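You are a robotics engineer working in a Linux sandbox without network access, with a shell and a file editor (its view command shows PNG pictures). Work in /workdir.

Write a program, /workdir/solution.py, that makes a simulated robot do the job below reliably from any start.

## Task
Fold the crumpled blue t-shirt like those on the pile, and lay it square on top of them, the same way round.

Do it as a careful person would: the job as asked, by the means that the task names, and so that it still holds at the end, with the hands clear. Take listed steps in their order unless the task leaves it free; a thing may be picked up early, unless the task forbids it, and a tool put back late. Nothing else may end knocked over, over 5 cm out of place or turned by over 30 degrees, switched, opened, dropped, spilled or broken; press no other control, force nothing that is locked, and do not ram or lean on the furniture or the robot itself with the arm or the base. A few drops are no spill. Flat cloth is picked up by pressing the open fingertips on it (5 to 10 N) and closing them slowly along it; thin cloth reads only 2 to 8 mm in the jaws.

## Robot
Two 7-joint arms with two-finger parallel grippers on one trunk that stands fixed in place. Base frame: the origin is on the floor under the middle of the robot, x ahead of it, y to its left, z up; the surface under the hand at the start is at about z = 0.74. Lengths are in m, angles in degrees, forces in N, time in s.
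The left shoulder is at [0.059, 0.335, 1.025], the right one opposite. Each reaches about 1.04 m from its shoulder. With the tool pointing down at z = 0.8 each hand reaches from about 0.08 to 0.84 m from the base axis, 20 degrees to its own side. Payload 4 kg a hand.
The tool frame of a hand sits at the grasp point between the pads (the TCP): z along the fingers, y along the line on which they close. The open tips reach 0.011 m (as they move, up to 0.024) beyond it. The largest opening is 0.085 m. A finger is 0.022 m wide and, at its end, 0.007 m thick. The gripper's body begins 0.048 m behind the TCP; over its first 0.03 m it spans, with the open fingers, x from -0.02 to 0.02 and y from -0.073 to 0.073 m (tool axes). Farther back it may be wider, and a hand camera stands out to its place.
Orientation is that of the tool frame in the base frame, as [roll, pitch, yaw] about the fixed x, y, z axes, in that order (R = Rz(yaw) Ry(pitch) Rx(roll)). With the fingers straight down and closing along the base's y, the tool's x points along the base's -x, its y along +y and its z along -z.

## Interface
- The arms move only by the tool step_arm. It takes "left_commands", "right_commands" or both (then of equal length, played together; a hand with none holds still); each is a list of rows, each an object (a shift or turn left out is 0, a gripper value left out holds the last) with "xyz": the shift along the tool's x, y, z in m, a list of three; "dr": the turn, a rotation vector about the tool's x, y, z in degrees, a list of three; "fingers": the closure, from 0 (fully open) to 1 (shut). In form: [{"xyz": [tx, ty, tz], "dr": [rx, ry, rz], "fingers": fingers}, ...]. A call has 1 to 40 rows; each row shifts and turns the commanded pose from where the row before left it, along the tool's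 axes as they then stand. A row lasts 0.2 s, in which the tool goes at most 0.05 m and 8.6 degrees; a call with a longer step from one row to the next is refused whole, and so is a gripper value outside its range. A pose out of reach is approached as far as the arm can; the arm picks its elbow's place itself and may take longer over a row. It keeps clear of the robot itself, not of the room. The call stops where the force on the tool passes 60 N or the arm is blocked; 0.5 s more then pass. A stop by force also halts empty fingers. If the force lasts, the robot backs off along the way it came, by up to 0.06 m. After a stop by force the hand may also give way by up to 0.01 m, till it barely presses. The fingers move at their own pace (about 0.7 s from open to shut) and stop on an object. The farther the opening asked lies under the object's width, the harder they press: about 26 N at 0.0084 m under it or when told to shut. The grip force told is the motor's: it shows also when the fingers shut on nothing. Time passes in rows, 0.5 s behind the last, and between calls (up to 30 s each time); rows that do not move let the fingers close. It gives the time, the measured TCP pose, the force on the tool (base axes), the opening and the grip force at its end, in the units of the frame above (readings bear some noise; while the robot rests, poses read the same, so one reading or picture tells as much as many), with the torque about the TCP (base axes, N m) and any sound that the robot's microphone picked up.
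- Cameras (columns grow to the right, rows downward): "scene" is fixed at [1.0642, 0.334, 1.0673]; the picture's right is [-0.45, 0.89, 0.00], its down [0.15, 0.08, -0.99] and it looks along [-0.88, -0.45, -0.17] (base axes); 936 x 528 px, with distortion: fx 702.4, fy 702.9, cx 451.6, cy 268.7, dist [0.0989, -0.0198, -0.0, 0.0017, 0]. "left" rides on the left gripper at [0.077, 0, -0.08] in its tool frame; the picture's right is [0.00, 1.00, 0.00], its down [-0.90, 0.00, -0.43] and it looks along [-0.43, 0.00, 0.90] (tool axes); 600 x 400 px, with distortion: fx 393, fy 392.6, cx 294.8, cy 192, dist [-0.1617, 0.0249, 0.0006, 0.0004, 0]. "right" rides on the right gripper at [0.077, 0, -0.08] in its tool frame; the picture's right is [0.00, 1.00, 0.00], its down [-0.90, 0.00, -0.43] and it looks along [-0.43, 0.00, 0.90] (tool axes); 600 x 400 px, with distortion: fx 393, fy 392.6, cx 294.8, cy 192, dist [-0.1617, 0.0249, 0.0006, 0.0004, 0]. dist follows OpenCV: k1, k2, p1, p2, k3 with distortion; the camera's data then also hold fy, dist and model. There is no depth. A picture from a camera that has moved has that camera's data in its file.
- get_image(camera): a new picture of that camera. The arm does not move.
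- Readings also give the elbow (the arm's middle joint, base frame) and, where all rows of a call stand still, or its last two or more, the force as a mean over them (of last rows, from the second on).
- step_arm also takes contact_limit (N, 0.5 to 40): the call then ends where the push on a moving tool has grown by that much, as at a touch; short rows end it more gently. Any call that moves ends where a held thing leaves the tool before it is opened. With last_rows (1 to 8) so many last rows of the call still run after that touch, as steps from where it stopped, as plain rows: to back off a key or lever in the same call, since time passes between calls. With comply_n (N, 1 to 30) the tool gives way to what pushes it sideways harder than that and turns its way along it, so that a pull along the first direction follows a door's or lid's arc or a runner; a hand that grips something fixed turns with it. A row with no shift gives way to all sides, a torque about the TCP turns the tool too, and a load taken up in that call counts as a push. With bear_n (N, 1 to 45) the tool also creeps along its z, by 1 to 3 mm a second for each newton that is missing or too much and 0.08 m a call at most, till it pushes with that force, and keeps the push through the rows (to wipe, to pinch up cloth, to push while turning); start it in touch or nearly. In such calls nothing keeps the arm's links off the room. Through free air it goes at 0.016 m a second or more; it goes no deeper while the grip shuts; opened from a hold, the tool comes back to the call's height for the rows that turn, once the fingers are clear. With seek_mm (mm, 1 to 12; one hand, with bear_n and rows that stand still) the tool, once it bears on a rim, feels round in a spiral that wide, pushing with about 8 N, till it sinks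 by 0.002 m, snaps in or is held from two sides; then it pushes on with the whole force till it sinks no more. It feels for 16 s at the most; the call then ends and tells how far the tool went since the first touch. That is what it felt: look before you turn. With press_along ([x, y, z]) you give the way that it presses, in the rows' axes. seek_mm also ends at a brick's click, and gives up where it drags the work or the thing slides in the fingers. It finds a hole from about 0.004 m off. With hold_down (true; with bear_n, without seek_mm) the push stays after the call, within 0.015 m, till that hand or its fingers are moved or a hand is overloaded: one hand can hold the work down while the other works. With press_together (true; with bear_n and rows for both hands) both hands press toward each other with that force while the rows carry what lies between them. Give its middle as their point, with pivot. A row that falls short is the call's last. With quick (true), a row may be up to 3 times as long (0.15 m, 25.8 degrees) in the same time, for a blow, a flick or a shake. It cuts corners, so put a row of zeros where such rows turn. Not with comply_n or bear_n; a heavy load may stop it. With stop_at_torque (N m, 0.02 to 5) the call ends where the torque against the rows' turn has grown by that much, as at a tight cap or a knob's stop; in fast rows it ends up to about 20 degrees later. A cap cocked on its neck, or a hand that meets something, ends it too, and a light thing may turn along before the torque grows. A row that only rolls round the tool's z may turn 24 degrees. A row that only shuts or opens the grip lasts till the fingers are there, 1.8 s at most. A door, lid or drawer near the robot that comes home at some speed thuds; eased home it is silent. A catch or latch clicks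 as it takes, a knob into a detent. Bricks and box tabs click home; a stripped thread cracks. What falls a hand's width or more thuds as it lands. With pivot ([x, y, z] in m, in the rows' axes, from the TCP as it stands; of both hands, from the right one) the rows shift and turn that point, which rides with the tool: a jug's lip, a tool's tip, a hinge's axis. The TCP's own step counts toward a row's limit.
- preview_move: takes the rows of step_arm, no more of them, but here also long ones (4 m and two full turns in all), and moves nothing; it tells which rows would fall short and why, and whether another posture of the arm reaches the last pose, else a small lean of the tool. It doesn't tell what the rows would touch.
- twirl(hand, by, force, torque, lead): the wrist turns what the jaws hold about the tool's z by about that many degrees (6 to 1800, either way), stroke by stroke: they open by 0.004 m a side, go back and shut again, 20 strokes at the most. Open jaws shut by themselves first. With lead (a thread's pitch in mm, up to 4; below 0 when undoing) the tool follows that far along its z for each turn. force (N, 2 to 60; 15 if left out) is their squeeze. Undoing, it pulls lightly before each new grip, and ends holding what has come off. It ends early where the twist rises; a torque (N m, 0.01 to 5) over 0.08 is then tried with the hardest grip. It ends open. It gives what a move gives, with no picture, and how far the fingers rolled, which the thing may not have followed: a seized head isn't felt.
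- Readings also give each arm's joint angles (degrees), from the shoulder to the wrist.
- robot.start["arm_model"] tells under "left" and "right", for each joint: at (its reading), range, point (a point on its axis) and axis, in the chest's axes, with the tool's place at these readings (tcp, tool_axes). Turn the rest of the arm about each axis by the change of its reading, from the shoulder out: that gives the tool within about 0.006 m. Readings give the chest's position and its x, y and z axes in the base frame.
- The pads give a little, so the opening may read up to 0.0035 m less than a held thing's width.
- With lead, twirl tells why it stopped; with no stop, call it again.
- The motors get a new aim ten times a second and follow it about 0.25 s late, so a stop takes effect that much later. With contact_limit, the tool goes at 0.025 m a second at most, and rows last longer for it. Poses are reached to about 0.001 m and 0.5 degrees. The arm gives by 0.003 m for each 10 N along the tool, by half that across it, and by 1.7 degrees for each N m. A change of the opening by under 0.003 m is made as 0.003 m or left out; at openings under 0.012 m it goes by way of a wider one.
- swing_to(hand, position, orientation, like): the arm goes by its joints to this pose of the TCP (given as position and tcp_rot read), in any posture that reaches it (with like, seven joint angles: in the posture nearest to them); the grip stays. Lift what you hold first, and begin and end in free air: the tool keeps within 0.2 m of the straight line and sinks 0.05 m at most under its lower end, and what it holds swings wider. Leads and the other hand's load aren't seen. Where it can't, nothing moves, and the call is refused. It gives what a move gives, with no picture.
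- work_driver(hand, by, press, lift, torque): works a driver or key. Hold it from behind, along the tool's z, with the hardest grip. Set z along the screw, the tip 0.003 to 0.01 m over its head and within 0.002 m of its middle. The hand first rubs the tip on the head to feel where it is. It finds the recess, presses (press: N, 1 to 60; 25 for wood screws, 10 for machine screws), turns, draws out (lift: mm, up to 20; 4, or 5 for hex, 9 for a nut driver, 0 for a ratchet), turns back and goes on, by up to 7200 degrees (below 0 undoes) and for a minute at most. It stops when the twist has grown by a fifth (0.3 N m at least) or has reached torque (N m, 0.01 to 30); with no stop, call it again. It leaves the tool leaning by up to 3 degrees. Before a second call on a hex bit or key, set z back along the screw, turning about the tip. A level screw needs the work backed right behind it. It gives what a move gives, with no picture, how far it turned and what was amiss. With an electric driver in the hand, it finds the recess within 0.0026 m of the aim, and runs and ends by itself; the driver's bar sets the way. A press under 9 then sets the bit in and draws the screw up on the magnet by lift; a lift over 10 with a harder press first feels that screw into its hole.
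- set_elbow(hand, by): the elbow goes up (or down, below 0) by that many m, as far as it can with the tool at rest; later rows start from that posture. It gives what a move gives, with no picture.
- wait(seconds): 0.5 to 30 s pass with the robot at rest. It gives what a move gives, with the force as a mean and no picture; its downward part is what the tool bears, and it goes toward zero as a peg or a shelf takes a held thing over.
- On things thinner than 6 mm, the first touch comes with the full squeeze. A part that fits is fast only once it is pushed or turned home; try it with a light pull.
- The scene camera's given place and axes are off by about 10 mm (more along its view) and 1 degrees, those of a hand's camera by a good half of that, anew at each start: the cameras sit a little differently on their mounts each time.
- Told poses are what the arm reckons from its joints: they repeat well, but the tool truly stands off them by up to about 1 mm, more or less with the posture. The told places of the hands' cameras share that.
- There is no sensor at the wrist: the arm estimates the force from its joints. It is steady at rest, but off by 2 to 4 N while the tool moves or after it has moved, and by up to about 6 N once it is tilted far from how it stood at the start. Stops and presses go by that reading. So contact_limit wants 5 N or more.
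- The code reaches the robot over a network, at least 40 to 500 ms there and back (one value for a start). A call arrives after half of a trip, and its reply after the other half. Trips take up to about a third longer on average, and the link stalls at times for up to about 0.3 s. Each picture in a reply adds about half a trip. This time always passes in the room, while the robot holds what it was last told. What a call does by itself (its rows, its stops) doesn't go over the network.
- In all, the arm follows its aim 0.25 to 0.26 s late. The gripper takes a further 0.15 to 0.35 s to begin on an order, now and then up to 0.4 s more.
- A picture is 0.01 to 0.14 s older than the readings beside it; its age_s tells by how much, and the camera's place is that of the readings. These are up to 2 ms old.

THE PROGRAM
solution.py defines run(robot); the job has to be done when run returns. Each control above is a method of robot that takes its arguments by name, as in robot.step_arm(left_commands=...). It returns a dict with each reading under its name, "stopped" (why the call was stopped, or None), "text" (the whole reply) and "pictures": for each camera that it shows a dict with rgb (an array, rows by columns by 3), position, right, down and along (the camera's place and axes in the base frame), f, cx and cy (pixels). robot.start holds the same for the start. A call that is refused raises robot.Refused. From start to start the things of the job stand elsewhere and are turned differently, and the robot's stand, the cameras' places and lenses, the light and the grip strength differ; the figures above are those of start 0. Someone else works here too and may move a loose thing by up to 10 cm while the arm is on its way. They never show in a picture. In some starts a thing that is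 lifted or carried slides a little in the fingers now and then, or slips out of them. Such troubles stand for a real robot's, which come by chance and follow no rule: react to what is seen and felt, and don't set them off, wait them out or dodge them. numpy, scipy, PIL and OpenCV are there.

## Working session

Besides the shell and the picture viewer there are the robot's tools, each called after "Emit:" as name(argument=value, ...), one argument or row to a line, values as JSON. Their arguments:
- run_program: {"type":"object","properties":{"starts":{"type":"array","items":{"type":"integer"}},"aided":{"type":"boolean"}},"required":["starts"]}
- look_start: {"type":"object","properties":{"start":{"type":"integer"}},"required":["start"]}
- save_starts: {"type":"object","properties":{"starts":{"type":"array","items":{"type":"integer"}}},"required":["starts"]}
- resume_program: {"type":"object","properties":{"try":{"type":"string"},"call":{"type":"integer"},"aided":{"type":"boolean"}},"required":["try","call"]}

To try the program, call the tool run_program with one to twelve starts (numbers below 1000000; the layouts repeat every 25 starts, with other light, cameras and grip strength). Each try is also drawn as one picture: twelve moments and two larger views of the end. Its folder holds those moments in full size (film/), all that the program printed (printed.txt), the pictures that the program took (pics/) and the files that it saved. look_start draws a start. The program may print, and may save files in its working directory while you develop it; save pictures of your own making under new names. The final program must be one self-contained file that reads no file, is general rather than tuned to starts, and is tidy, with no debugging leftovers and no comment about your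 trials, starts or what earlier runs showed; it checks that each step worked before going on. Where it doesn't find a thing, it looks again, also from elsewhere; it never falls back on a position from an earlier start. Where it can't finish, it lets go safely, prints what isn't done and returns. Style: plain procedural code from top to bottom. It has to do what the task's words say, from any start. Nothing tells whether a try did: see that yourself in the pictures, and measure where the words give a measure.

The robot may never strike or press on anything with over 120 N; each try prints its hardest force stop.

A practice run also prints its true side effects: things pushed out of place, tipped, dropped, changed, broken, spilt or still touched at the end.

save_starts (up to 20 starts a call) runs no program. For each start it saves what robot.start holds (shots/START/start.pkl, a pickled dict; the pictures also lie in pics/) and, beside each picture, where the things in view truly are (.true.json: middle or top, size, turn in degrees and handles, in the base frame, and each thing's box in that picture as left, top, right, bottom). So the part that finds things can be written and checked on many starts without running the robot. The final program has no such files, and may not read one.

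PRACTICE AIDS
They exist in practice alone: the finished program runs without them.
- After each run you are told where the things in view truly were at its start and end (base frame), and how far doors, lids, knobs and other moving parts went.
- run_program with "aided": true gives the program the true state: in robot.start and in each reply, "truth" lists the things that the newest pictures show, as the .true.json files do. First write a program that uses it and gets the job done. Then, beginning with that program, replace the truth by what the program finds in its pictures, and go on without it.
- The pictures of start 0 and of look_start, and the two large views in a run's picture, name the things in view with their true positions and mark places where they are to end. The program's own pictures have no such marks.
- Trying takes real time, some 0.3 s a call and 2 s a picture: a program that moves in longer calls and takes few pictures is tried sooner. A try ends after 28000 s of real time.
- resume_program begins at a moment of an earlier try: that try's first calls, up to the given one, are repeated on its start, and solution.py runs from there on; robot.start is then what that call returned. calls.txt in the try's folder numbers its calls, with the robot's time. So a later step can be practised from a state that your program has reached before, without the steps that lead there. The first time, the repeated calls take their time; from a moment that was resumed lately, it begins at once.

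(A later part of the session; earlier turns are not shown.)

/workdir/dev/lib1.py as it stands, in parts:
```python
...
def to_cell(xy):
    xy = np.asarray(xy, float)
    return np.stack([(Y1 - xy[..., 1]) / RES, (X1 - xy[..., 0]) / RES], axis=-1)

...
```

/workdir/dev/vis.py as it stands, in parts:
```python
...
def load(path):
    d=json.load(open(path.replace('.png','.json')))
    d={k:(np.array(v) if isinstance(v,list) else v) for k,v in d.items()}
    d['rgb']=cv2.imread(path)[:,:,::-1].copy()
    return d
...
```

```bash
cd /workdir; cat dev/com.py dev/cal.py dev/wrap.py dev/mount75.py
```

```text
def look(robot, tag, z=0.745):
    xf, yc = S["xf"], S["yc"]
    travel(robot, {h: [stance(h) * [1, 1, 0, 1, 1, 1] + [0, 0, max(stance(h)[2], 0.95), 0, 0, 0], [xf + 0.24, yc + s * 0.15, 1.36, 0, 30]] for h, s in (("left", 1), ("right", -1))}, fingers={"left": 0, "right": 0})
    pics = [shot(robot, h) for h in HANDS]
    im = plan_view(pics, z)
    cv2.imwrite("o_%03d_%s.png" % (S["n"], tag), im[:, :, ::-1])
    m = cloth_mask(im) & (GY > S["pile"][1] + 0.18) & (GX < xf + 0.76)
    S["mask"] = m
    S["c"] = np.array(S["truth"]["own_corners"])
    return outline(m) if m.any() else None

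def inside(p, d=0.02, r=0.05):
    near = S["mask"] & (np.hypot(GX - p[0], GY - p[1]) < r)
    if not near.any():
        return p[:2]
    v = np.array([GX[near].mean(), GY[near].mean()]) - p[:2]
    return p[:2] + d * v / np.linalg.norm(v)

def spread(robot, most):
    a, b = stance("left"), stance("right")
    d = (a - b) * [1, 1, 0, 0, 0, 0]; n = np.linalg.norm(d); d /= n
    if most > n + 0.005:
        r = travel(robot, {"left": [a + d * (most - n) / 2], "right": [b - d * (most - n) / 2]}, contact_limit=6)
    a, b = stance("left"), stance("right")
    sep = np.linalg.norm((a - b)[:2])
    print("spread", n, sep)
    return sep - 0.02

def lay(robot, most, x0, x1, hang, slide=0.0):
    yc = S["yc"]
    a, b = stance("left"), stance("right")
    sep = np.linalg.norm((a - b)[:2]) - 0.01
    def both(pts):
        return {h: [[x, yc + s * sep / 2, z, 0] for x, z in pts] for h, s in (("left", 1), ("right", -1))}
    top = TABLE + hang + 0.05
    while max(within_reach(h, full(w[0]))[1] for h, w in both([(x0, top)]).items()) > 0.001:
        x0 += 0.01 * np.sign(0.6 - x0)
    print("lay from", x0)
    w = both([((a[0] + b[0] + 2 * x0) / 4, top - 0.1), (x0, top)])
    w["left"].insert(0, a + [0, 0, 0.15, 0, 0, 0]); w["right"].insert(0, b + [0, 0, 0.15, 0, 0, 0])
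    travel(robot, w)
    sep = spread(robot, most)
    shot(robot, "scene")
    way = np.sign(x1 - x0)
    travel(robot, both([(x0 + way * 0.06, TABLE + hang - 0.03), (x0 + (x1 - x0) * 0.5, TABLE + hang * 0.48), (x1 - way * 0.05, TABLE + 0.07), (x1, TABLE + 0.035)]), step=0.04)
    release(robot, HANDS)

UP = np.array([0, 0, 1.0, 0, 0, 0])

def carry_over(robot, goals, arch=0.4, top=0.012, step=0.03):
    ways = {}
    for h, q in goals.items():
        st = stance(h); tip = st[:2] + 0.022 * pose(h)[1][:2, 2]
        d = np.r_[q - tip, 0, 0, 0, 0]; n = np.linalg.norm(d)
        ways[h] = [st + d * k + UP * (arch * n * np.sin(np.pi * k) ** 0.9 + k * top) for k in (0.1, 0.3, 0.5, 0.7, 0.9, 0.9999)]
    travel(robot, ways, step=step)

from scipy.optimize import least_squares

def axes(pic):
    return np.column_stack([pic["right"], pic["down"], pic["along"]])

def remounted(pic, error):
    """The picture with its camera turned and shifted by the error of its mount."""
    C = axes(pic) @ Rot.from_rotvec(error[:3]).as_matrix()
    return dict(pic, position=pic["position"] + axes(pic) @ error[3:], right=C[:, 0], down=C[:, 1], along=C[:, 2])

def rectified(pic, z):
    u, v, seen = project(pic, np.dstack([GX, GY, np.full_like(GX, z)]))
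    return cv2.remap(pic["rgb"].astype("f"), u.astype("f"), v.astype("f"), cv2.INTER_LINEAR), seen, v

def grain(pic):
    im, seen, _ = rectified(pic, TABLE)
    bare = cv2.erode((seen & (blueness(im) < -0.12)).astype(np.uint8), np.ones((25, 25))).astype("f")
    light = np.log(im.sum(2) + 20) * bare
    fine, coarse = [cv2.GaussianBlur(light, (0, 0), s) / (cv2.GaussianBlur(bare, (0, 0), s) + 1e-6) for s in (1.5, 5)]
    return np.clip(fine - coarse, -0.02, 0.02) * bare, bare

def matches(a, b, half=24, search=22):
    common = cv2.blur(a[1] * b[1], (2 * half, 2 * half))
    n, found = half + search, []
    for r in range(n, GX.shape[0] - n, half):
        for c in range(n, GX.shape[1] - n, half):
            if common[r, c] > 0.7:
                m = cv2.matchTemplate(b[0][r - n:r + n + 1, c - n:c + n + 1], a[0][r - half:r + half + 1, c - half:c + half + 1], cv2.TM_CCOEFF_NORMED)
                w = np.maximum(m - 0.9 * m.max(), 0)
                if m.max() > 0.35 and ndimage.label(w)[1] == 1:
                    i, j = ndimage.center_of_mass(w)
                    found.append([[c, r], [c + j - search, r + i - search]])
    return to_xy(np.reshape(found, (-1, 2, 2)))

def calibrate(views):
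    """views: list of (hand, picture)"""
    grains = [grain(pic) for _, pic in views]
    pairs = [(i, j, matches(grains[i], grains[j])) for i in range(len(views)) for j in range(i)]
    spread = np.tile([0.006] * 3 + [0.004] * 3, 2)
    def ground(k, xy, errors):
        hand, pic = views[k]
        true = remounted(pic, errors.reshape(2, 6)[HANDS.index(hand)])
        ray = (np.column_stack([xy, np.full(len(xy), TABLE)]) - pic["position"]) @ axes(pic) @ axes(true).T
        return true["position"][:2] + ray[:, :2] * (TABLE - true["position"][2]) / ray[:, 2:]
    def misfit(errors):
        return np.concatenate([errors / spread / 2] + [(ground(i, m[:, 0], errors) - ground(j, m[:, 1], errors)).ravel() / 0.003 for i, j, m in pairs])
    fit = least_squares(misfit, np.zeros(12), loss="soft_l1", x_scale=spread)
    fit = least_squares(misfit, fit.x, loss="cauchy", x_scale=spread)
    print("calibrated", [len(m) for _, _, m in pairs], np.median(np.abs(misfit(np.zeros(12))[12:])) * 3, np.median(np.abs(fit.fun[12:])) * 3, np.degrees(fit.x.reshape(2, 6)[:, :3]).round(2).tolist(), (1000 * fit.x.reshape(2, 6)[:, 3:]).round(1).tolist())
    return dict(zip(HANDS, fit.x.reshape(2, 6)))

_run = run
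def run(robot):
    import sys, traceback
    out = sys.stdout
    sys.stdout = open("log.txt", "w", buffering=1)
    try:
        _run(robot)
    except Exception as e:
        traceback.print_exc(file=sys.stdout)
        out.write("EXC %r\n" % (e,))
    sys.stdout = out
MOUNT={h:np.array(v) for h,v in {'left': [-0.00915, -0.00276, 0.00382, -0.00324, -0.00307, -0.00353], 'right': [-0.00631, -0.01206, -0.00256, 4e-05, -0.00399, -0.00491]}.items()}
```

```bash
cd /workdir; cat dev/e4.py; echo ------------; cat dev/e6.py; echo ------------; cat dev/e7.py
```

```text
def look(robot, tag, z=0.745):
    xf, yc = S["xf"], S["yc"]
    travel(robot, {h: [stance(h) * [1, 1, 0, 1, 1, 1] + [0, 0, max(stance(h)[2], 0.95), 0, 0, 0], [xf + 0.24, yc + s * 0.15, 1.36, 0, 30]] for h, s in (("left", 1), ("right", -1))}, fingers={"left": 0, "right": 0})
    pics = [shot(robot, h) for h in HANDS]
    im = plan_view(pics, z)
    cv2.imwrite("o_%03d_%s.png" % (S["n"], tag), im[:, :, ::-1])
    m = cloth_mask(im) & (GY > S["pile"][1] + 0.18) & (GX < xf + 0.76)
    S["mask"] = m
    S["c"] = np.array(S["truth"]["own_corners"])
    return outline(m) if m.any() else None

def inside(p, d=0.02, r=0.05):
    near = S["mask"] & (np.hypot(GX - p[0], GY - p[1]) < r)
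    if not near.any():
        return p[:2]
    v = np.array([GX[near].mean(), GY[near].mean()]) - p[:2]
    return p[:2] + d * v / np.linalg.norm(v)

def spread(robot, most):
    a, b = stance("left"), stance("right")
    d = (a - b) * [1, 1, 0, 0, 0, 0]; n = np.linalg.norm(d); d /= n
    if most > n + 0.005:
        r = travel(robot, {"left": [a + d * (most - n) / 2], "right": [b - d * (most - n) / 2]}, contact_limit=6)
    a, b = stance("left"), stance("right")
    sep = np.linalg.norm((a - b)[:2])
    print("spread", n, sep)
    return sep - 0.02

def lay(robot, most, x0, x1, hang, slide=0.0):
    yc = S["yc"]
    a, b = stance("left"), stance("right")
    sep = np.linalg.norm((a - b)[:2]) - 0.01
    def both(pts):
        return {h: [[x, yc + s * sep / 2, z, 0] for x, z in pts] for h, s in (("left", 1), ("right", -1))}
    top = TABLE + hang + 0.05
    while max(within_reach(h, full(w[0]))[1] for h, w in both([(x0, top)]).items()) > 0.001:
        x0 += 0.01 * np.sign(0.6 - x0)
    print("lay from", x0)
    w = both([((a[0] + b[0] + 2 * x0) / 4, top - 0.1), (x0, top)])
    w["left"].insert(0, a + [0, 0, 0.15, 0, 0, 0]); w["right"].insert(0, b + [0, 0, 0.15, 0, 0, 0])
    travel(robot, w)
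    sep = spread(robot, most)
    shot(robot, "scene")
    way = np.sign(x1 - x0)
    travel(robot, both([(x0 + way * 0.06, TABLE + hang - 0.03), (x0 + (x1 - x0) * 0.5, TABLE + hang * 0.48), (x1 - way * 0.05, TABLE + 0.07), (x1, TABLE + 0.035)]), step=0.04)
    release(robot, HANDS)

def shoulders(c, reach=0.19):
    neck = np.array(S["truth"]["neck"][:2])
    i = np.argmin(np.linalg.norm(c - neck, axis=1))
    c = np.roll(c, -i, axis=0)
    d = np.linalg.norm(c - neck, axis=1)
    a, b = c[np.argmax(d > reach)], c[::-1][np.argmax(d[::-1] > reach)]
    a, b = inside(a), inside(b)
    return (a, b) if a[1] > b[1] else (b, a)

def fold(robot, hand, p, q, yaw=0, arch=0.3, top=0.752, **kw):
    pinch(robot, {hand: (p, yaw)}, **kw)
    st = stance(hand); d = np.r_[q - p, 0, 0, 0, 0]; n = np.linalg.norm(d)
    up = np.array([0, 0, 1.0, 0, 0, 0])
    travel(robot, {hand: [st + d * k + up * (arch * n * np.sin(np.pi * k) ** 0.8 + k * (top - 0.742)) for k in (0.1, 0.3, 0.5, 0.7, 0.9, 0.999)]}, step=0.03)
    release(robot, [hand])

def run(robot):
    note(robot.start)
    S["model"] = robot.start["arm_model"]; S["chest"] = np.array(robot.start["chest position"])
    v = (variant() // 25) % 12
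    pile = S["pile"] = max((t for t in robot.start["truth"] if t["name"].startswith("folded")), key=lambda t: t["centre"][2])["centre"]
    xf = S["xf"] = pile[0] - 0.24
    yc = S["yc"] = pile[1] + 0.54
    PIN = dict(opening=[0.4, 0.6, 0.7][v % 3], closing=[1, 3][v // 3 % 2])
    print("variant", v, PIN)
    c = np.array(S["truth"]["own_corners"]); mid = np.array(S["truth"]["centre"][:2])
    swing(robot, "left", [0.42, yc + 0.15, 1.05])
    swing(robot, "right", [0.42, yc - 0.5, 1.1])
    def inward(p, m, d=0.015):
        return p[:2] + d * (m - p[:2]) / np.linalg.norm(m - p[:2])
    pinch(robot, {"left": (inward(c[3], mid), -20)}, opening=0.4, closing=PIN["closing"])
    travel(robot, {"left": [stance("left") + [0.03, 0.03, 0.25, 0, 0, 0], [xf + 0.2, yc - 0.21, 1.53, -40], [xf + 0.2, yc - 0.16, 1.5, -40], [xf + 0.2, yc + 0.29, 1.15, -20, 20]]})
    travel(robot, {"right": [[xf + 0.15, yc - 0.21, 1.1, 20, 25]]})
    shot(robot, "right")
    c = np.array(S["truth"]["own_corners"])
    pinch(robot, {"right": (inward(c[1], c[3, :2]), 10)}, opening=0.4, closing=PIN["closing"])
    lay(robot, 0.76, xf + 0.55, xf + 0.06, 0.45)
    out = look(robot, "first")
    c = S["c"]
    if abs(c[0, 0] - c[1, 0]) < 0.15 and min(c[:2, 0]) > xf + 0.3:
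        a, b = (0, 1) if c[0, 1] > c[1, 1] else (1, 0)
        pinch(robot, {"left": (inside(c[a], 0.025), 0), "right": (inside(c[b], 0.025), 0)}, **PIN)
        lay(robot, 0.47, xf, xf + 0.66, 0.64)
        out = look(robot, "hem")
    a, b = shoulders(out)
    pinch(robot, {"left": (a, 0), "right": (b, 0)}, **PIN)
    lay(robot, 0.40, xf + 0.66, xf + 0.03, 0.60)
    out = look(robot, "shoulder")
    # frame of the body
    c = S["c"]; neck = np.array(S["truth"]["neck"][:2]); hem = c[:2, :2].mean(0)
    t = (hem - neck) / np.linalg.norm(hem - neck); s = np.array([-t[1], t[0]])
    T, Sd = (out - neck) @ t, (out - neck) @ s
    print("body", neck, hem, T.min(), T.max(), Sd.min(), Sd.max())
    half = 0.135
    arch = [0.3, 0.45][v // 6]
    for hand, sg in (("left", 1), ("right", -1)):
        k = np.argmax(np.where(T < 0.3, sg * Sd, -1))
        p = inside(out[k]); w = (p - neck) @ s * sg
        fold(robot, hand, p, p - sg * s * 2 * (w - half), arch=arch, top=0.76, **PIN)
        p = inside(max(c[:2], key=lambda a: sg * a[1]), 0.025); w = (p - neck) @ s * sg
        fold(robot, hand, p, p - sg * s * 2 * (w - half), arch=arch, **PIN)
        out2 = look(robot, "side_" + hand)
    T, Sd = (out2 - neck) @ t, (out2 - neck) @ s
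    print("strip", T.min(), T.max(), Sd.min(), Sd.max())
    grabs = [inside(out2[np.argmax(sg * Sd - T)], 0.03) for sg in (1, -1)]
    pinch(robot, {"left": (grabs[0], 0), "right": (grabs[1], 0)}, top=0.755, **PIN)
    st = {h: stance(h) for h in HANDS}
    g = ((grabs[0] + grabs[1]) / 2 - neck) @ t - T.min()
    uf = [0.30, 0.22, 0.10][v % 3]
    length = 0.372 - g
    xs = xf + uf
    pts = [(st["left"][0] + 0.02, 0.85), (xs - 0.06, TABLE + length - 0.02), (xs + 0.05, TABLE + length - 0.03), (xs + 0.55 * length, TABLE + 0.65 * length), (xs + length - 0.03, TABLE + 0.1), (xs + length, TABLE + 0.045)]
    travel(robot, {h: [[x, st[h][1], z, 0] for x, z in pts] for h in HANDS}, step=0.03)
    release(robot, HANDS)
    out = look(robot, "folded", 0.755)
    lo, hi = np.percentile(out, [4, 96], axis=0)
    print("package", lo, hi, hi - lo)
    off = [0.16, 0.09, 0.0][v % 3]
    ctr = (lo + hi) / 2
    p = np.array([ctr[0] - off, lo[1] + 0.02])
    pinch(robot, {"right": (p, 0)}, top=0.76, **PIN)
    q = p + np.array(pile[:2]) - ctr
    st = stance("right")
    high = [0.845, 0.90][v // 6]
    first = p + (q - p) * 0.1
    travel(robot, {"right": [[*first, high, 0], [*(q + (p - q) * 0.12), high, 0], [*q, 0.832, 0]]}, step=0.025)
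    release(robot, ["right"])
    S["yc"] = pile[1] + 0.3
    look(robot, "end", 0.81)
------------
UP = np.array([0, 0, 1.0, 0, 0, 0])

def carry_over(robot, goals, arch=0.4, top=0.012, step=0.03):
    ways = {}
    for h, q in goals.items():
        st = stance(h); tip = st[:2] + 0.022 * pose(h)[1][:2, 2]
        d = np.r_[q - tip, 0, 0, 0, 0]; n = np.linalg.norm(d)
        ways[h] = [st + d * k + UP * (arch * n * np.sin(np.pi * k) ** 0.9 + k * top) for k in (0.1, 0.3, 0.5, 0.7, 0.9, 0.9999)]
    travel(robot, ways, step=step)

def run(robot):
    note(robot.start)
    v = (number() + 1) % 3
    pile = S["pile"] = [0.539, -0.44]
    xf = S["xf"] = pile[0] - 0.24
    yc = S["yc"] = pile[1] + 0.54
    out = look(robot, "flat")
    c = S["c"]; neck = np.array(S["truth"]["neck"][:2]); hem = c[:2, :2].mean(0)
    t = (hem - neck) / np.linalg.norm(hem - neck); s = np.array([-t[1], t[0]])
    o = neck - t * 0.018
    def at(a, b): return o + t * a + s * b
    T, Sd = (out - o) @ t, (out - o) @ s
    Th = (hem - o) @ t
    print("body", T.min(), Th, Sd.min(), Sd.max())
    half = 0.142
    op = 0.5
    if v != 1:
        pinch(robot, {"left": (at(Th - 0.025, 0.212), 0), "right": (at(Th - 0.025, -0.212), 0)}, opening=op, toward=at(0.3, 0))
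        for h, sg in (("left", 1), ("right", -1)):
            carry_over(robot, {h: at(Th - 0.025, sg * (2 * half - 0.212))})
            release(robot, [h])
            travel(robot, {h: [[*at(0.3, sg * 0.3), 0.9, 0]]})
        for h, sg in (("left", 1), ("right", -1)):
            w = (sg * Sd)[np.abs(T - 0.17) < 0.01].max() - 0.02
            pinch(robot, {h: (at(0.17, sg * w), [0, 0, -sg * 90][v])}, opening=op, toward=at(0.3, 0))
            carry_over(robot, {h: at(0.17, sg * (2 * half - w))}, top=0.02)
            release(robot, [h])
            travel(robot, {h: [[*at(0.2, sg * 0.3), 0.9, 0]]})
    else:
        for h, sg in (("left", 1), ("right", -1)):
            w = (sg * Sd)[np.abs(T - 0.15) < 0.01].max() - 0.02
            pinch(robot, {h: (at(0.15, sg * w), 0)}, opening=op, toward=at(0.3, 0))
            carry_over(robot, {h: at(0.15, sg * (2 * half - w))}, top=0.02)
            release(robot, [h])
            travel(robot, {h: [[*at(0.2, sg * 0.3), 0.9, 0]]})
        out = look(robot, "sleeves")
        T, Sd = (out - o) @ t, (out - o) @ s
        for h, sg in (("left", 1), ("right", -1)):
            p = inside(S["c"][np.argmax(sg * S["c"][:2, 1])], 0.03)
            pinch(robot, {h: (p, 0)}, opening=op, toward=at(0.3, 0))
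            carry_over(robot, {h: at(Th - 0.02, sg * (2 * half - 0.212))})
            release(robot, [h])
            travel(robot, {h: [[*at(0.4, sg * 0.3), 0.9, 0]]})
    out = look(robot, "strip")
    T, Sd = (out - o) @ t, (out - o) @ s
    e = {sg: (sg * Sd)[np.abs(T - Th + 0.04) < 0.015].max() for sg in (1, -1)}
    print("strip", e, T.max(), [[int(1000 * (sg * Sd)[np.abs(T - a) < 0.01].max()) for a in np.arange(0.08, 0.62, 0.06)] for sg in (1, -1)])
    L = 0.37
    pinch(robot, {h: (at(Th - 0.03, sg * (e[sg] - 0.02)), 0) for h, sg in (("left", 1), ("right", -1))}, opening=op, toward=at(0.3, 0))
    carry_over(robot, {h: at(2 * L - Th + 0.03, sg * (e[sg] - 0.02)) for h, sg in (("left", 1), ("right", -1))}, arch=0.4, top=0.025)
    release(robot, HANDS)
    out = look(robot, "half", 0.755)
    T, Sd = (out - o) @ t, (out - o) @ s
    Tf = np.percentile(T[(np.abs(Sd) < 0.11) & (T > 0.25)], 50)
    e = {sg: (sg * Sd)[np.abs(T - Tf + 0.04) < 0.015].max() for sg in (1, -1)}
    print("half", Tf, e)
    if v == 1:
        pinch(robot, {h: (at(Tf - 0.015, sg * (e[sg] - 0.025)), -sg * 90) for h, sg in (("left", 1), ("right", -1))}, opening=0.4, press=10, toward=at(0.2, 0))
    else:
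        pinch(robot, {h: (at(Tf - 0.022, sg * (e[sg] - 0.015)), 0) for h, sg in (("left", 1), ("right", -1))}, opening=0.4, press=10, toward=at(0.2, 0))
    st = {h: stance(h) for h in HANDS}
    sep = st["left"][1] - st["right"][1]
    def both(pts):
        return {h: [[x, y + sg * sep / 2, z, st[h][3]] for x, y, z in pts] for h, sg in (("left", 1), ("right", -1))}
    y0 = (st["left"][1] + st["right"][1]) / 2; x0 = st["left"][0]
    far = pile[0] + 0.186
    travel(robot, both([(x0 - 0.03, y0, 0.86), (x0 - 0.2, y0, 1.08), (x0 - 0.2, y0, 1.22)]), step=0.04)
    shot(robot, "scene")
    travel(robot, both([(far, pile[1], 1.22)]), step=0.03)
    robot.wait(seconds=1.0)
    shot(robot, "scene")
    travel(robot, both([(far, pile[1], 0.80 + 0.37), (far - 0.06, pile[1], 0.80 + 0.32), (far - 0.2, pile[1], 0.80 + 0.18), (far - 0.32, pile[1], 0.80 + 0.07), (far - 0.36, pile[1], 0.80 + 0.035)]), step=0.025)
    release(robot, HANDS)
    S["yc"] = pile[1] + 0.3
    look(robot, "end", 0.81)
------------
def run(robot):
    note(robot.start)
    v = number() - 13
    pile = S["pile"] = [0.539, -0.44]
    xf = S["xf"] = pile[0] - 0.24
    yc = S["yc"] = pile[1] + 0.54
    o = np.array([0.299, 0.091]); t = np.array([1.0, 0.0166]); s = np.array([-t[1], t[0]])
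    def at(a, b): return o + t * a + s * b
    SG = (("left", 1), ("right", -1))
    e = {1: 0.137, -1: 0.1475}; Th = 0.681
    L = 0.372
    pinch(robot, {h: (at(Th - 0.02, sg * (e[sg] - 0.02)), 0) for h, sg in SG}, toward=at(0.3, 0))
    carry_over(robot, {h: at(2 * L - Th + 0.02 + 0.07, sg * (e[sg] - 0.025)) for h, sg in SG}, arch=0.4, top=0.025)
    release(robot, HANDS)
    out = look(robot, "half", 0.755)
    T, Sd = (out - o) @ t, (out - o) @ s
    Tf = np.percentile(T[(np.abs(Sd) < 0.11) & (T > 0.25)], 50)
    e = {sg: (sg * Sd)[np.abs(T - Tf + 0.04) < 0.015].max() for sg in (1, -1)}
    print("half", Tf, e)
    inset, depth, opening, press = [(0.055, 0.03, 0.2, 12), (0.03, 0.02, 0.2, 12), (0.03, 0.015, 0.4, 10)][v]
    pinch(robot, {h: (at(Tf - depth, sg * (e[sg] - inset)), sg * 90) for h, sg in SG}, opening=opening, press=press, toward=at(0.2, 0))
    st = {h: stance(h) for h in HANDS}
    sep = st["left"][1] - st["right"][1]
    def both(pts):
        return {h: [[x, y + sg * sep / 2, z, st[h][3]] for x, y, z in pts] for h, sg in SG}
    y0 = (st["left"][1] + st["right"][1]) / 2; x0 = st["left"][0]
    far = pile[0] + 0.186
    if v < 2:
        travel(robot, both([(x0 - 0.03, y0, 0.86), (x0 - 0.25, y0, 1.08), (x0 - 0.25, y0, 1.2), (far, pile[1], 1.21)]), step=0.04)
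        shot(robot, "scene")
        travel(robot, both([(far + 0.02, pile[1], 0.80 + 0.39), (far - 0.04, pile[1], 0.80 + 0.34), (far - 0.2, pile[1], 0.80 + 0.18), (far - 0.32, pile[1], 0.80 + 0.07), (far - 0.35, pile[1], 0.80 + 0.04)]), step=0.025)
        release(robot, HANDS)
        S["yc"] = pile[1] + 0.15
        look(robot, "end", 0.81)
    else:
        travel(robot, both([(x0 + 0.03, y0, 0.79), (0.93, y0, 0.79)]), step=0.03)
        shot(robot, "scene")
        travel(robot, both([(0.90, y0, 0.84), (0.80, y0, 0.87), (0.55, y0, 0.87)]), step=0.03)
        shot(robot, "scene")
        travel(robot, both([(0.35, y0, 0.85), (0.22, y0, 0.82), (0.22, y0, 0.79)]), step=0.03)
        release(robot, HANDS)
        S["xf"] = 0.2
        look(robot, "rolled", 0.755)
```

```bash
cd /workdir; cat dev/mock.py dev/vis.py dev/mont.py dev/v2.py dev/v1.sh dev/lg.sh; ls runs/014_start75 runs/014_start75/*/; cat runs/014_start75/log.txt | cut -c1-400; cat runs/014_start75/printed.txt | head -30
```

```text
"""Kinematic stand-in for the robot: catches plain coding errors and poses out of reach."""
import sys, os, pickle, json, runpy, numpy as np
from scipy.spatial.transform import Rotation as Rot
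sys.path.insert(0,'/workdir/dev')
from kin import Arm
class Refused(Exception): pass
class Mock:
    Refused=Refused
    def __init__(s,i):
        s.start=pickle.load(open(f'/workdir/shots/{i%25}/start.pkl','rb'))
        th={}
        for c in ['scene','left','right']:
            for t in json.load(open(f'/workdir/shots/{i%25}/pics/000_{c}.true.json'))['things']: th[(t['name'],tuple(t['centre']))]=t
        s.start['truth']=list(th.values())
        s.arm={h:Arm(s.start,h) for h in('left','right')}; s.q={h:s.arm[h].at.copy() for h in s.arm}; s.t=0.; s.w={h:0.085 for h in s.arm}
    def reply(s,txt=''):
        r={'t':s.t,'stopped':None,'text':txt,'pictures':{},'truth':s.start['truth']}
        for h in s.arm:
            p,R,_,P=s.arm[h].fk(s.q[h])
            r.update({h+'_position':np.round(p,4).tolist(),h+'_tcp_rot':Rot.from_matrix(R).as_euler('xyz',degrees=True).tolist(),h+'_force':[0,0,0],h+'_gripper_width':s.w[h],h+'_joint angles':s.q[h].tolist(),h+'_elbow':P[3].tolist()})
        return r
    def step_arm(s,left_commands=None,right_commands=None,**kw):
        txt=''; k=3 if kw.get('quick') else 1
        if left_commands and right_commands: assert len(left_commands)==len(right_commands)
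        for h,rows in(('left',left_commands),('right',right_commands)):
            if not rows: continue
            assert len(rows)<=40
            p,R,_,_=s.arm[h].fk(s.q[h]); n=len(rows)
            for i,row in enumerate(rows):
                d=np.array(row.get('xyz',[0,0,0])); v=np.array(row.get('dr',[0,0,0]),float)
                if not(np.linalg.norm(d)<=0.05*k and np.linalg.norm(v)<=8.6*k): raise Refused(f'{h} row {i} {d} {v}')
                p=p+R@d; R=R@Rot.from_rotvec(v,degrees=True).as_matrix()
                q=s.q[h].copy(); q[2]*=0.7
                s.q[h],e,f=s.arm[h].ik(q,p,R)
                if e>0.003 or f>1: txt+=f'{h} SHORT row {i} {e:.3f} {f:.0f} {np.round(s.q[h])}\n'; break
                if 'fingers' in row: assert 0<=row['fingers']<=1; s.w[h]=max(0.0035,0.085*(1-row['fingers']))
        s.t+=0.2*n+0.7
        return s.reply(txt)
    def swing_to(s,hand,position,orientation,like=None):
        s.q[hand],e,f=s.arm[hand].ik(like,np.array(position),Rot.from_euler('xyz',orientation,degrees=True).as_matrix()); s.t+=5
        return s.reply('' if e<0.003 else 'SHORT')
    def wait(s,seconds): s.t+=seconds; return s.reply()
    def set_elbow(s,hand,by): return s.reply()
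    def get_image(s,camera): return {'pictures':s.start['pictures'],'truth':s.start['truth']}
if __name__=='__main__':
    for a in sys.argv[1:]:
        d=f'/tmp/mock/x_start{a}'; os.makedirs(d,exist_ok=True); os.chdir(d)
        m=Mock(int(a)); runpy.run_path('/workdir/solution.py')['run'](m)
        print(a,'t=%.0f'%m.t); os.system("grep -n 'SHORT\\|Error' log.txt | sed 's/play.*\\[.\\(left\\|right\\) SHORT/\\1 SHORT/' | cut -c1-200")
import json, cv2, numpy as np
def load(path):
    d=json.load(open(path.replace('.png','.json')))
    d={k:(np.array(v) if isinstance(v,list) else v) for k,v in d.items()}
    d['rgb']=cv2.imread(path)[:,:,::-1].copy()
    return d
def project(p,P):
    d=P-p['position']; z=d@p['along']; zz=np.maximum(z,1e-3)
    x=d@p['right']/zz; y=d@p['down']/zz
    k1,k2,p1,p2,k3=p['dist']; r2=x*x+y*y; g=1+k1*r2+k2*r2**2+k3*r2**3
    u=p['f']*(x*g+2*p1*x*y+p2*(r2+2*x*x))+p['cx']; v=p['fy']*(y*g+p1*(r2+2*y*y)+2*p2*x*y)+p['cy']
    h,w=p['rgb'].shape[:2]
    ok=(z>0.02)&(r2<1.6)&(u>=0)&(u<=w-1)&(v>=0)&(v<=h-1)
    return u,v,ok
def ortho(pics,z=0.74,x0=0.0,x1=1.2,y0=-1.0,y1=1.0,res=0.002,grid=True):
    X,Y=np.meshgrid(np.arange(x1,x0,-res),np.arange(y1,y0,-res),indexing='ij')
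    P=np.dstack([X,Y,np.full_like(X,z)])
    out=np.zeros(X.shape+(3,),np.uint8); best=np.full(X.shape,9.)
    for p in pics:
        u,v,ok=project(p,P)
        im=cv2.remap(p['rgb'],u.astype('f'),v.astype('f'),cv2.INTER_LINEAR)
        d=P-p['position']; n=np.linalg.norm(d,axis=2); c=n*n/np.abs(d[...,2])
        c=c+2*(im.max(2)<35)+2*((v>270)&((abs(u-90)<95)|(abs(u-490)<95)))
        m=ok&(c<best); out[m]=im[m]; best[m]=c[m]
    if grid:
        for x in np.arange(np.ceil(x0*10)/10,x1,0.1):
            r=int((x1-x)/res); cv2.line(out,(0,r),(12,r),(255,255,0),1); cv2.putText(out,'%.1f'%x,(14,r+4),0,0.4,(255,255,0),1)
            for y in np.arange(np.ceil(y0*10)/10,y1,0.1):
                cv2.circle(out,(int((y1-y)/res),r),1,(255,255,0),-1)
        for y in np.arange(np.ceil(y0*10)/10,y1,0.1):
            c=int((y1-y)/res); cv2.putText(out,'%.1f'%y,(c-12,12),0,0.4,(255,255,0),1)
    return out
import sys, cv2, numpy as np, os
def mont(files, out, cols=3, w=600):
    ims=[]
    for f in files:
        im=cv2.imread(f); h=int(im.shape[0]*w/im.shape[1]); im=cv2.resize(im,(w,h),interpolation=cv2.INTER_AREA)
        cv2.putText(im,'/'.join(f.split('/')[-3:])[-34:],(4,14),0,0.45,(0,255,255),1)
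        ims.append(im)
    H=max(i.shape[0] for i in ims)
    ims=[cv2.copyMakeBorder(i,0,H-i.shape[0],0,0,cv2.BORDER_CONSTANT) for i in ims]
    while len(ims)%cols: ims.append(np.zeros_like(ims[0]))
    cv2.imwrite(out,np.vstack([np.hstack(ims[i:i+cols]) for i in range(0,len(ims),cols)]))
if __name__=='__main__':
    mont(sys.argv[4:],sys.argv[1],int(sys.argv[2]),int(sys.argv[3]))
import cv2,glob,numpy as np,sys
rows=[]
def crop(f,x0,y0,x1,y1,k): return cv2.resize(cv2.imread(f)[y0:y1,x0:x1],None,fx=k,fy=k,interpolation=cv2.INTER_CUBIC)
for r in sys.argv[1:]:
    R=sorted(glob.glob(r+'/pics/*right.png')); Sc=sorted(glob.glob(r+'/pics/*scene.png'))
    k=1.6
    rows.append(np.hstack([crop(R[-2],110,140,350,400,k),crop(Sc[-2],330,0,630,260,k),crop(R[-1],180,130,420,390,k),crop(Sc[-1],380,150,700,410,k)]))
cv2.imwrite('/workdir/dev/m.png',np.vstack(rows))
#!/bin/bash
# plan views and scene pictures of the given runs
python3 - "$@" <<'P'
import sys,glob,os,cv2,numpy as np
rows=[]
for run in sys.argv[1:]:
    ims=[]
    for f in sorted(glob.glob(run+'/o_*.png')):
        im=cv2.imread(f); end='end' in f
        y0=-0.14 if end else 0.45
        im=im[int((1.2-0.85)/.002):int((1.2-0.22)/.002), int((1.25-y0)/.002):int((1.25-y0)/.002)+(300 if end else 350)]
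        ims.append(im.copy()); cv2.putText(ims[-1],run[5:8]+' '+os.path.basename(f)[2:-4],(3,12),0,0.42,(0,255,255),1)
    for f in sorted(glob.glob(run+'/pics/*scene.png'))[-2:]:
        im=cv2.imread(f)[:400,200:600]; ims.append(cv2.resize(im,(ims[0].shape[0],)*2))
    rows.append(np.hstack(ims))
W=max(r.shape[1] for r in rows)
cv2.imwrite('/workdir/dev/m.png',np.vstack([np.pad(r,((0,0),(0,W-r.shape[1]),(0,0))) for r in rows]))
P
#!/bin/bash
sed -e 's/ q\[[^]]*\]//g; s/ real=[0-9.]*//; s/ None err {[^}]*}//; s/ \[\]$//; s/\(shot [a-z]*\) .*/\1/; s/; the commanded pose.*got err {[^}]*}//; s/\["stopped.*//' "$1/log.txt" | cut -c1-220
runs/014_start75:
calls.txt
film
film.png
log.txt
o_007_half.png
o_016_end.png
pics
printed.txt
solution.py

runs/014_start75/film/:
00_162s.png
01_177s.png
02_177s.png
03_188s.png
04_188s.png
05_203s.png
06_203s.png
07_203s.png
08_203s.png
09_216s.png
10_216s.png
11_216s.png

runs/014_start75/pics/:
084_left.json
084_left.png
085_right.json
085_right.png
090_scene.json
090_scene.png
095_left.json
095_left.png
096_right.json
096_right.png
#1 play 16 t=169.8 dt=4.6 real=9.0 None err {'l': [1.2, 2.6, 0.2], 'r': [0.1, 0.5, -2.8]} l p[0.9454, 0.2234, 0.7732] F[-1.4, 1.0, -1.1] w0.0428 q[5, 74, -4, 38, 6, 27, -2] r p[0.9456, -0.0307, 0.7682] F[-1.9, -2.8, 1.0] w0.0428 q[15, 79, -12, 38, 31, 12, -20] []
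#2 play 7 t=176.6 dt=6.8 real=47.1 None err {'l': [0.4, -4.2, -3.8], 'r': [0.6, 2.7, -1.4]} l p[0.9458, 0.2192, 0.7694] F[-2.4, -0.2, 8.0] w0.0064 q[5, 75, -4, 38, 6, 26, -2] r p[0.9462, -0.028, 0.7668] F[-4.7, -0.3, 7.6] w0.0032 q[15, 80, -12, 37, 31, 12, -20] []
#3 play 23 t=181.8 dt=5.2 real=32.9 None err {'l': [-2.3, 2.2, -5.4], 'r': [0.9, -2.8, -3.7]} l p[0.4338, 0.2096, 0.7891] F[-0.5, -3.2, 2.1] w0.0052 q[35, 32, 13, 126, 8, 12, -25] r p[0.4386, -0.0374, 0.7882] F[-0.1, 2.5, 3.2] w0.0032 q[65, 39, 21, 117, 32, 13, -61] []
#4 play 4 t=184.6 dt=2.8 real=13.7 None err {'l': [0.6, 0.7, 0.2], 'r': [-0.5, -0.4, 1.2]} l p[0.4344, 0.2103, 0.8493] F[-1.4, -0.3, -0.9] w0.0344 q[35, 23, 13, 123, 9, 24, -23] r p[0.4381, -0.0378, 0.8494] F[-1.9, -1.6, 1.9] w0.0340 q[62, 30, 16, 114, 29, 24, -56] []
#5 play 12 t=187.7 dt=3.1 real=1.5 None err {'l': [-1.0, 1.3, -0.3], 'r': [0.3, -0.4, 0.3]} l p[0.538, 0.2513, 1.3597] F[-0.5, 0.1, -0.3] w0.0853 q[24, 11, 17, 41, 0, 98, -7] r p[0.5393, -0.0504, 1.3603] F[-0.4, 0.0, 1.1] w0.0853 q[46, 20, 13, 32, 12, 95, -30] []
#6 shot left [[0.451, 0.181, 0.774], [0.44, -0.017, 0.781], [0.433, 0.032, 0.748], [0.418, 0.106, 0.755]] [0.323, 0.09, 0.742] 0.27 0.798 [[0.648, -0.043, 0.756], [0.637, 0.237, 0.765], [0.332, 0.214, 0.762], [0.334, -0.038, 0.749]]
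#7 shot right [[0.451, 0.181, 0.774], [0.44, -0.017, 0.781], [0.433, 0.032, 0.748], [0.418, 0.106, 0.755]] [0.323, 0.09, 0.742] 0.27 0.798 [[0.648, -0.043, 0.756], [0.637, 0.237, 0.765], [0.332, 0.214, 0.762], [0.334, -0.038, 0.749]]
half 0.35453519999999994 {1: np.float64(0.13403659999999998), -1: np.float64(0.15206300000000006)}
#8 play 14 t=192.4 dt=4.7 real=8.3 None err {'l': [2.4, -1.6, 1.4], 'r': [3.0, 1.0, 2.0]} l p[0.6342, 0.199, 0.7724] F[-1.1, -0.6, 0.8] w0.0685 q[25, 55, 25, 75, -25, 54, -85] r p[0.6386, -0.0245, 0.773] F[0.2, 0.5, -0.3] w0.0680 q[36, 62, 21, 55, -20, 64, -106] []
#9 play 7 t=196.5 dt=4.1 real=29.9 None err {'l': [1.7, -0.8, -0.3], 'r': [1.9, 2.4, -1.5]} l p[0.6359, 0.1982, 0.7721] F[-3.9, 0.1, 12.4] w0.0071 q[25, 55, 24, 74, -25, 55, -85] r p[0.6405, -0.0221, 0.7715] F[-2.7, 1.2, 12.9] w0.0092 q[36, 63, 21, 54, -20, 64, -107] []
#10 play 29 t=203.1 dt=6.6 real=39.5 None err {'l': [-3.8, 0.6, -7.7], 'r': [-2.0, -2.4, -8.7]} l p[0.7212, -0.3292, 1.2023] F[-2.9, -0.2, -1.6] w0.0060 q[51, 51, 22, 35, -31, 25, -120] r p[0.723, -0.5526, 1.2013] F[-1.4, -1.0, 0.9] w0.0076 q[-8, 37, 32, 33, -24, 82, -63] []
#11 shot scene [[0.756, -0.357, 0.894], [0.741, -0.586, 0.892], [0.742, -0.527, 0.949], [0.727, -0.413, 0.963]] [0.794, -0.419, 0.871] 0.08 1.217 [[0.815, -0.338, 0.892], [0.705, -0.334, 1.073], [0.69, -0.57, 0.903], [0.741, -0.586, 0.892]]
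#12 play 22 t=208.3 dt=5.2 real=32.3 None err {'l': [4.9, -1.3, -0.3], 'r': [2.1, 0.8, -0.0]} l p[0.3799, -0.3311, 0.8397] F[-0.8, -0.1, 2.9] w0.0060 q[71, 66, 26, 34, -25, 75, -146] r p[0.3771, -0.5494, 0.84] F[1.2, -1.0, 1.7] w0.0080 q[-13, 28, 29, 116, -22, 39, -32] []
#13 play 4 t=211.7 dt=3.4 real=19.7 None err {'l': [-0.7, -0.2, -2.2], 'r': [0.1, 0.3, -2.9]} l p[0.3792, -0.3313, 0.8975] F[-1.4, -0.9, 0.3] w0.0340 q[69, 64, 26, 26, -24, 83, -147] r p[0.3772, -0.5491, 0.8971] F[-0.5, -0.7, 0.2] w0.0340 q[-10, 22, 33, 112, -16, 49, -37] []
#14 play 15 t=215.5 dt=3.8 real=2.1 None err {'l': [-0.9, -0.7, 0.4], 'r': [0.1, 0.7, 0.2]} l p[0.5381, -0.1407, 1.3604] F[-2.5, 1.6, 0.3] w0.0853 q[66, 27, 26, 33, 9, 75, -45] r p[0.5391, -0.4393, 1.3602] F[-2.7, -0.2, 2.0] w0.0853 q[-6, 13, 20, 39, -17, 100, 18] []
#15 shot left [[0.657, -0.344, 0.801], [0.618, -0.612, 0.826], [0.605, -0.518, 0.811], [0.6, -0.421, 0.818]] [0.708, -0.438, 0.801] 0.3 0.84 [[0.705, -0.317, 0.805], [0.377, -0.3, 0.816], [0.359, -0.569, 0.811], [0.69, -0.568, 0.818]]
#16 shot right [[0.657, -0.344, 0.801], [0.618, -0.612, 0.826], [0.605, -0.518, 0.811], [0.6, -0.421, 0.818]] [0.708, -0.438, 0.801] 0.3 0.84 [[0.705, -0.317, 0.805], [0.377, -0.3, 0.816], [0.359, -0.569, 0.811], [0.69, -0.568, 0.818]]
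```

View /workdir/runs/014_start75/film.png

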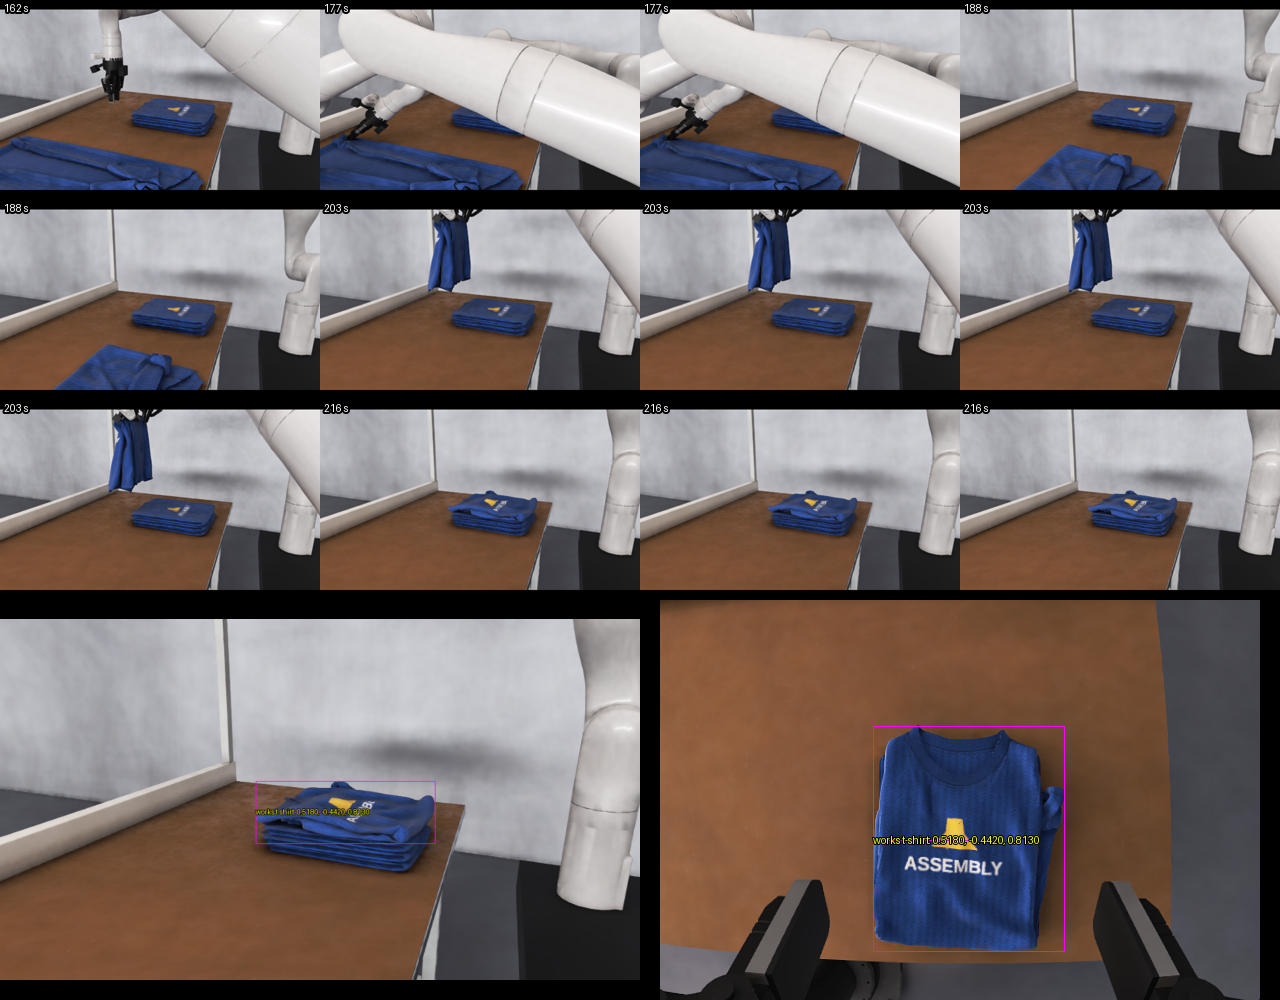

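```bash
cd /workdir; cat dev/mkset.py; python3 - <<'P'
import pickle,numpy as np,cv2
D=pickle.load(open('dev/set008.pkl','rb'))
print([(k) for k in D][:80])
k=list(D)[0]; print(type(D[k]), [type(x) for x in D[k]] if isinstance(D[k],(list,tuple)) else D[k].keys())
P
```

```text
import sys,glob,time,pickle,re; sys.path.insert(0,'dev')
from vis import load
exec(open('dev/lib1.py').read()); exec(open('dev/cal.py').read())
cal=pickle.load(open('dev/cal008.pkl','rb'))
data={}
for run in sorted(glob.glob('runs/008_*')):
    fs=sorted(glob.glob('%s/pics/*left.png'%run))[1:]; fr=sorted(glob.glob('%s/pics/*right.png'%run))[2:]
    tags=[os.path.basename(f)[6:-4] for f in sorted(glob.glob(run+'/o_*.png'))]
    truth=[eval('('+l.split('shot left ')[1].replace(']] [',']], [',1).replace('] 0.','], 0.',1).split(', 0.',1)[0] if False else 'None') for l in open(run+'/log.txt') if 'shot left' in l]
    lines=[l for l in open(run+'/log.txt') if 'shot left' in l]
    for tag,a,b,l in zip(tags,fs,fr,lines):
        m=re.search(r'(\[\[.*?\]\]) (\[.*?\])',l)
        pics=[remounted(load(a),cal[run]['left']),remounted(load(b),cal[run]['right'])]
        data[run[14:],tag]=dict(im=plan_view(pics,0.744 if tag!='end' else 0.8),c=np.array(eval(m.group(1))),neck=np.array(eval(m.group(2))))
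pickle.dump(data,open('dev/set008.pkl','wb'))
out=[]
for k in [('75','hem'),('175','hem'),('0','first'),('275','first')]:
    d=data[k]; im=d['im'][:,:,::-1].copy()
    im=cv2.resize(im,None,fx=2,fy=2,interpolation=cv2.INTER_CUBIC)
    for p in list(d['c'])+[d['neck']]:
        cv2.circle(im,tuple((2*to_cell(p[:2])+0.5).round().astype(int)),3,(0,255,255),-1)
    out.append(im[180:980,720:1580]); print(k,d['c'].tolist(),d['neck'])
cv2.imwrite('dev/m.png',np.vstack([np.hstack(out[:2]),np.hstack(out[2:])]))
[('0', 'first'), ('0', 'shoulder'), ('0', 'side_left'), ('0', 'side_right'), ('0', 'folded'), ('0', 'end'), ('100', 'first'), ('100', 'shoulder'), ('100', 'side_left'), ('100', 'side_right'), ('100', 'folded'), ('100', 'end'), ('125', 'first'), ('125', 'shoulder'), ('125', 'side_left'), ('125', 'side_right'), ('125', 'folded'), ('125', 'end'), ('150', 'first'), ('150', 'shoulder'), ('150', 'side_left'), ('150', 'side_right'), ('150', 'folded'), ('150', 'end'), ('175', 'first'), ('175', 'hem'), ('175', 'shoulder'), ('175', 'side_left'), ('175', 'side_right'), ('175', 'folded'), ('175', 'end'), ('200', 'first'), ('200', 'shoulder'), ('200', 'side_left'), ('200', 'side_right'), ('200', 'folded'), ('200', 'end'), ('225', 'first'), ('225', 'shoulder'), ('225', 'side_left'), ('225', 'side_right'), ('225', 'folded'), ('225', 'end'), ('25', 'first'), ('25', 'shoulder'), ('25', 'side_left'), ('25', 'side_right'), ('25', 'folded'), ('25', 'end'), ('250', 'first'), ('250', 'shoulder'), ('250', 'side_left'), ('250', 'side_right'), ('250', 'folded'), ('250', 'end'), ('275', 'first'), ('275', 'shoulder'), ('275', 'side_left'), ('275', 'side_right'), ('275', 'folded'), ('275', 'end'), ('50', 'first'), ('50', 'shoulder'), ('50', 'side_left'), ('50', 'side_right'), ('75', 'first'), ('75',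 'hem'), ('75', 'shoulder'), ('75', 'side_left'), ('75', 'side_right'), ('75', 'folded'), ('75', 'end')]
<class 'dict'> dict_keys(['im', 'c', 'neck'])
```

```bash
cd /workdir; python3 - <<'P'
import pickle,numpy as np,cv2
exec(open('dev/lib1.py').read())
D=pickle.load(open('dev/set008.pkl','rb'))
out=[]
for k in sorted([k for k in D if k[1] in('first','hem')],key=lambda k:(k[1],int(k[0]))):
    d=D[k]; im=d['im'][:,:,::-1].copy()
    for i,p in enumerate(list(d['c'])+[d['neck']]):
        c=tuple((to_cell(p[:2])).round().astype(int)); cv2.circle(im,c,3,(0,255,255),-1); cv2.putText(im,'0123N'[i],c,0,0.5,(0,255,0),1)
    im=im[60:500,330:800].copy(); cv2.putText(im,str(k),(3,14),0,0.5,(0,255,255),1)
    out.append(im)
while len(out)%4: out.append(out[0]*0)
cv2.imwrite('dev/m.png',np.vstack([np.hstack(out[i:i+4]) for i in range(0,len(out),4)]))
P
```

```text
(no output)
```

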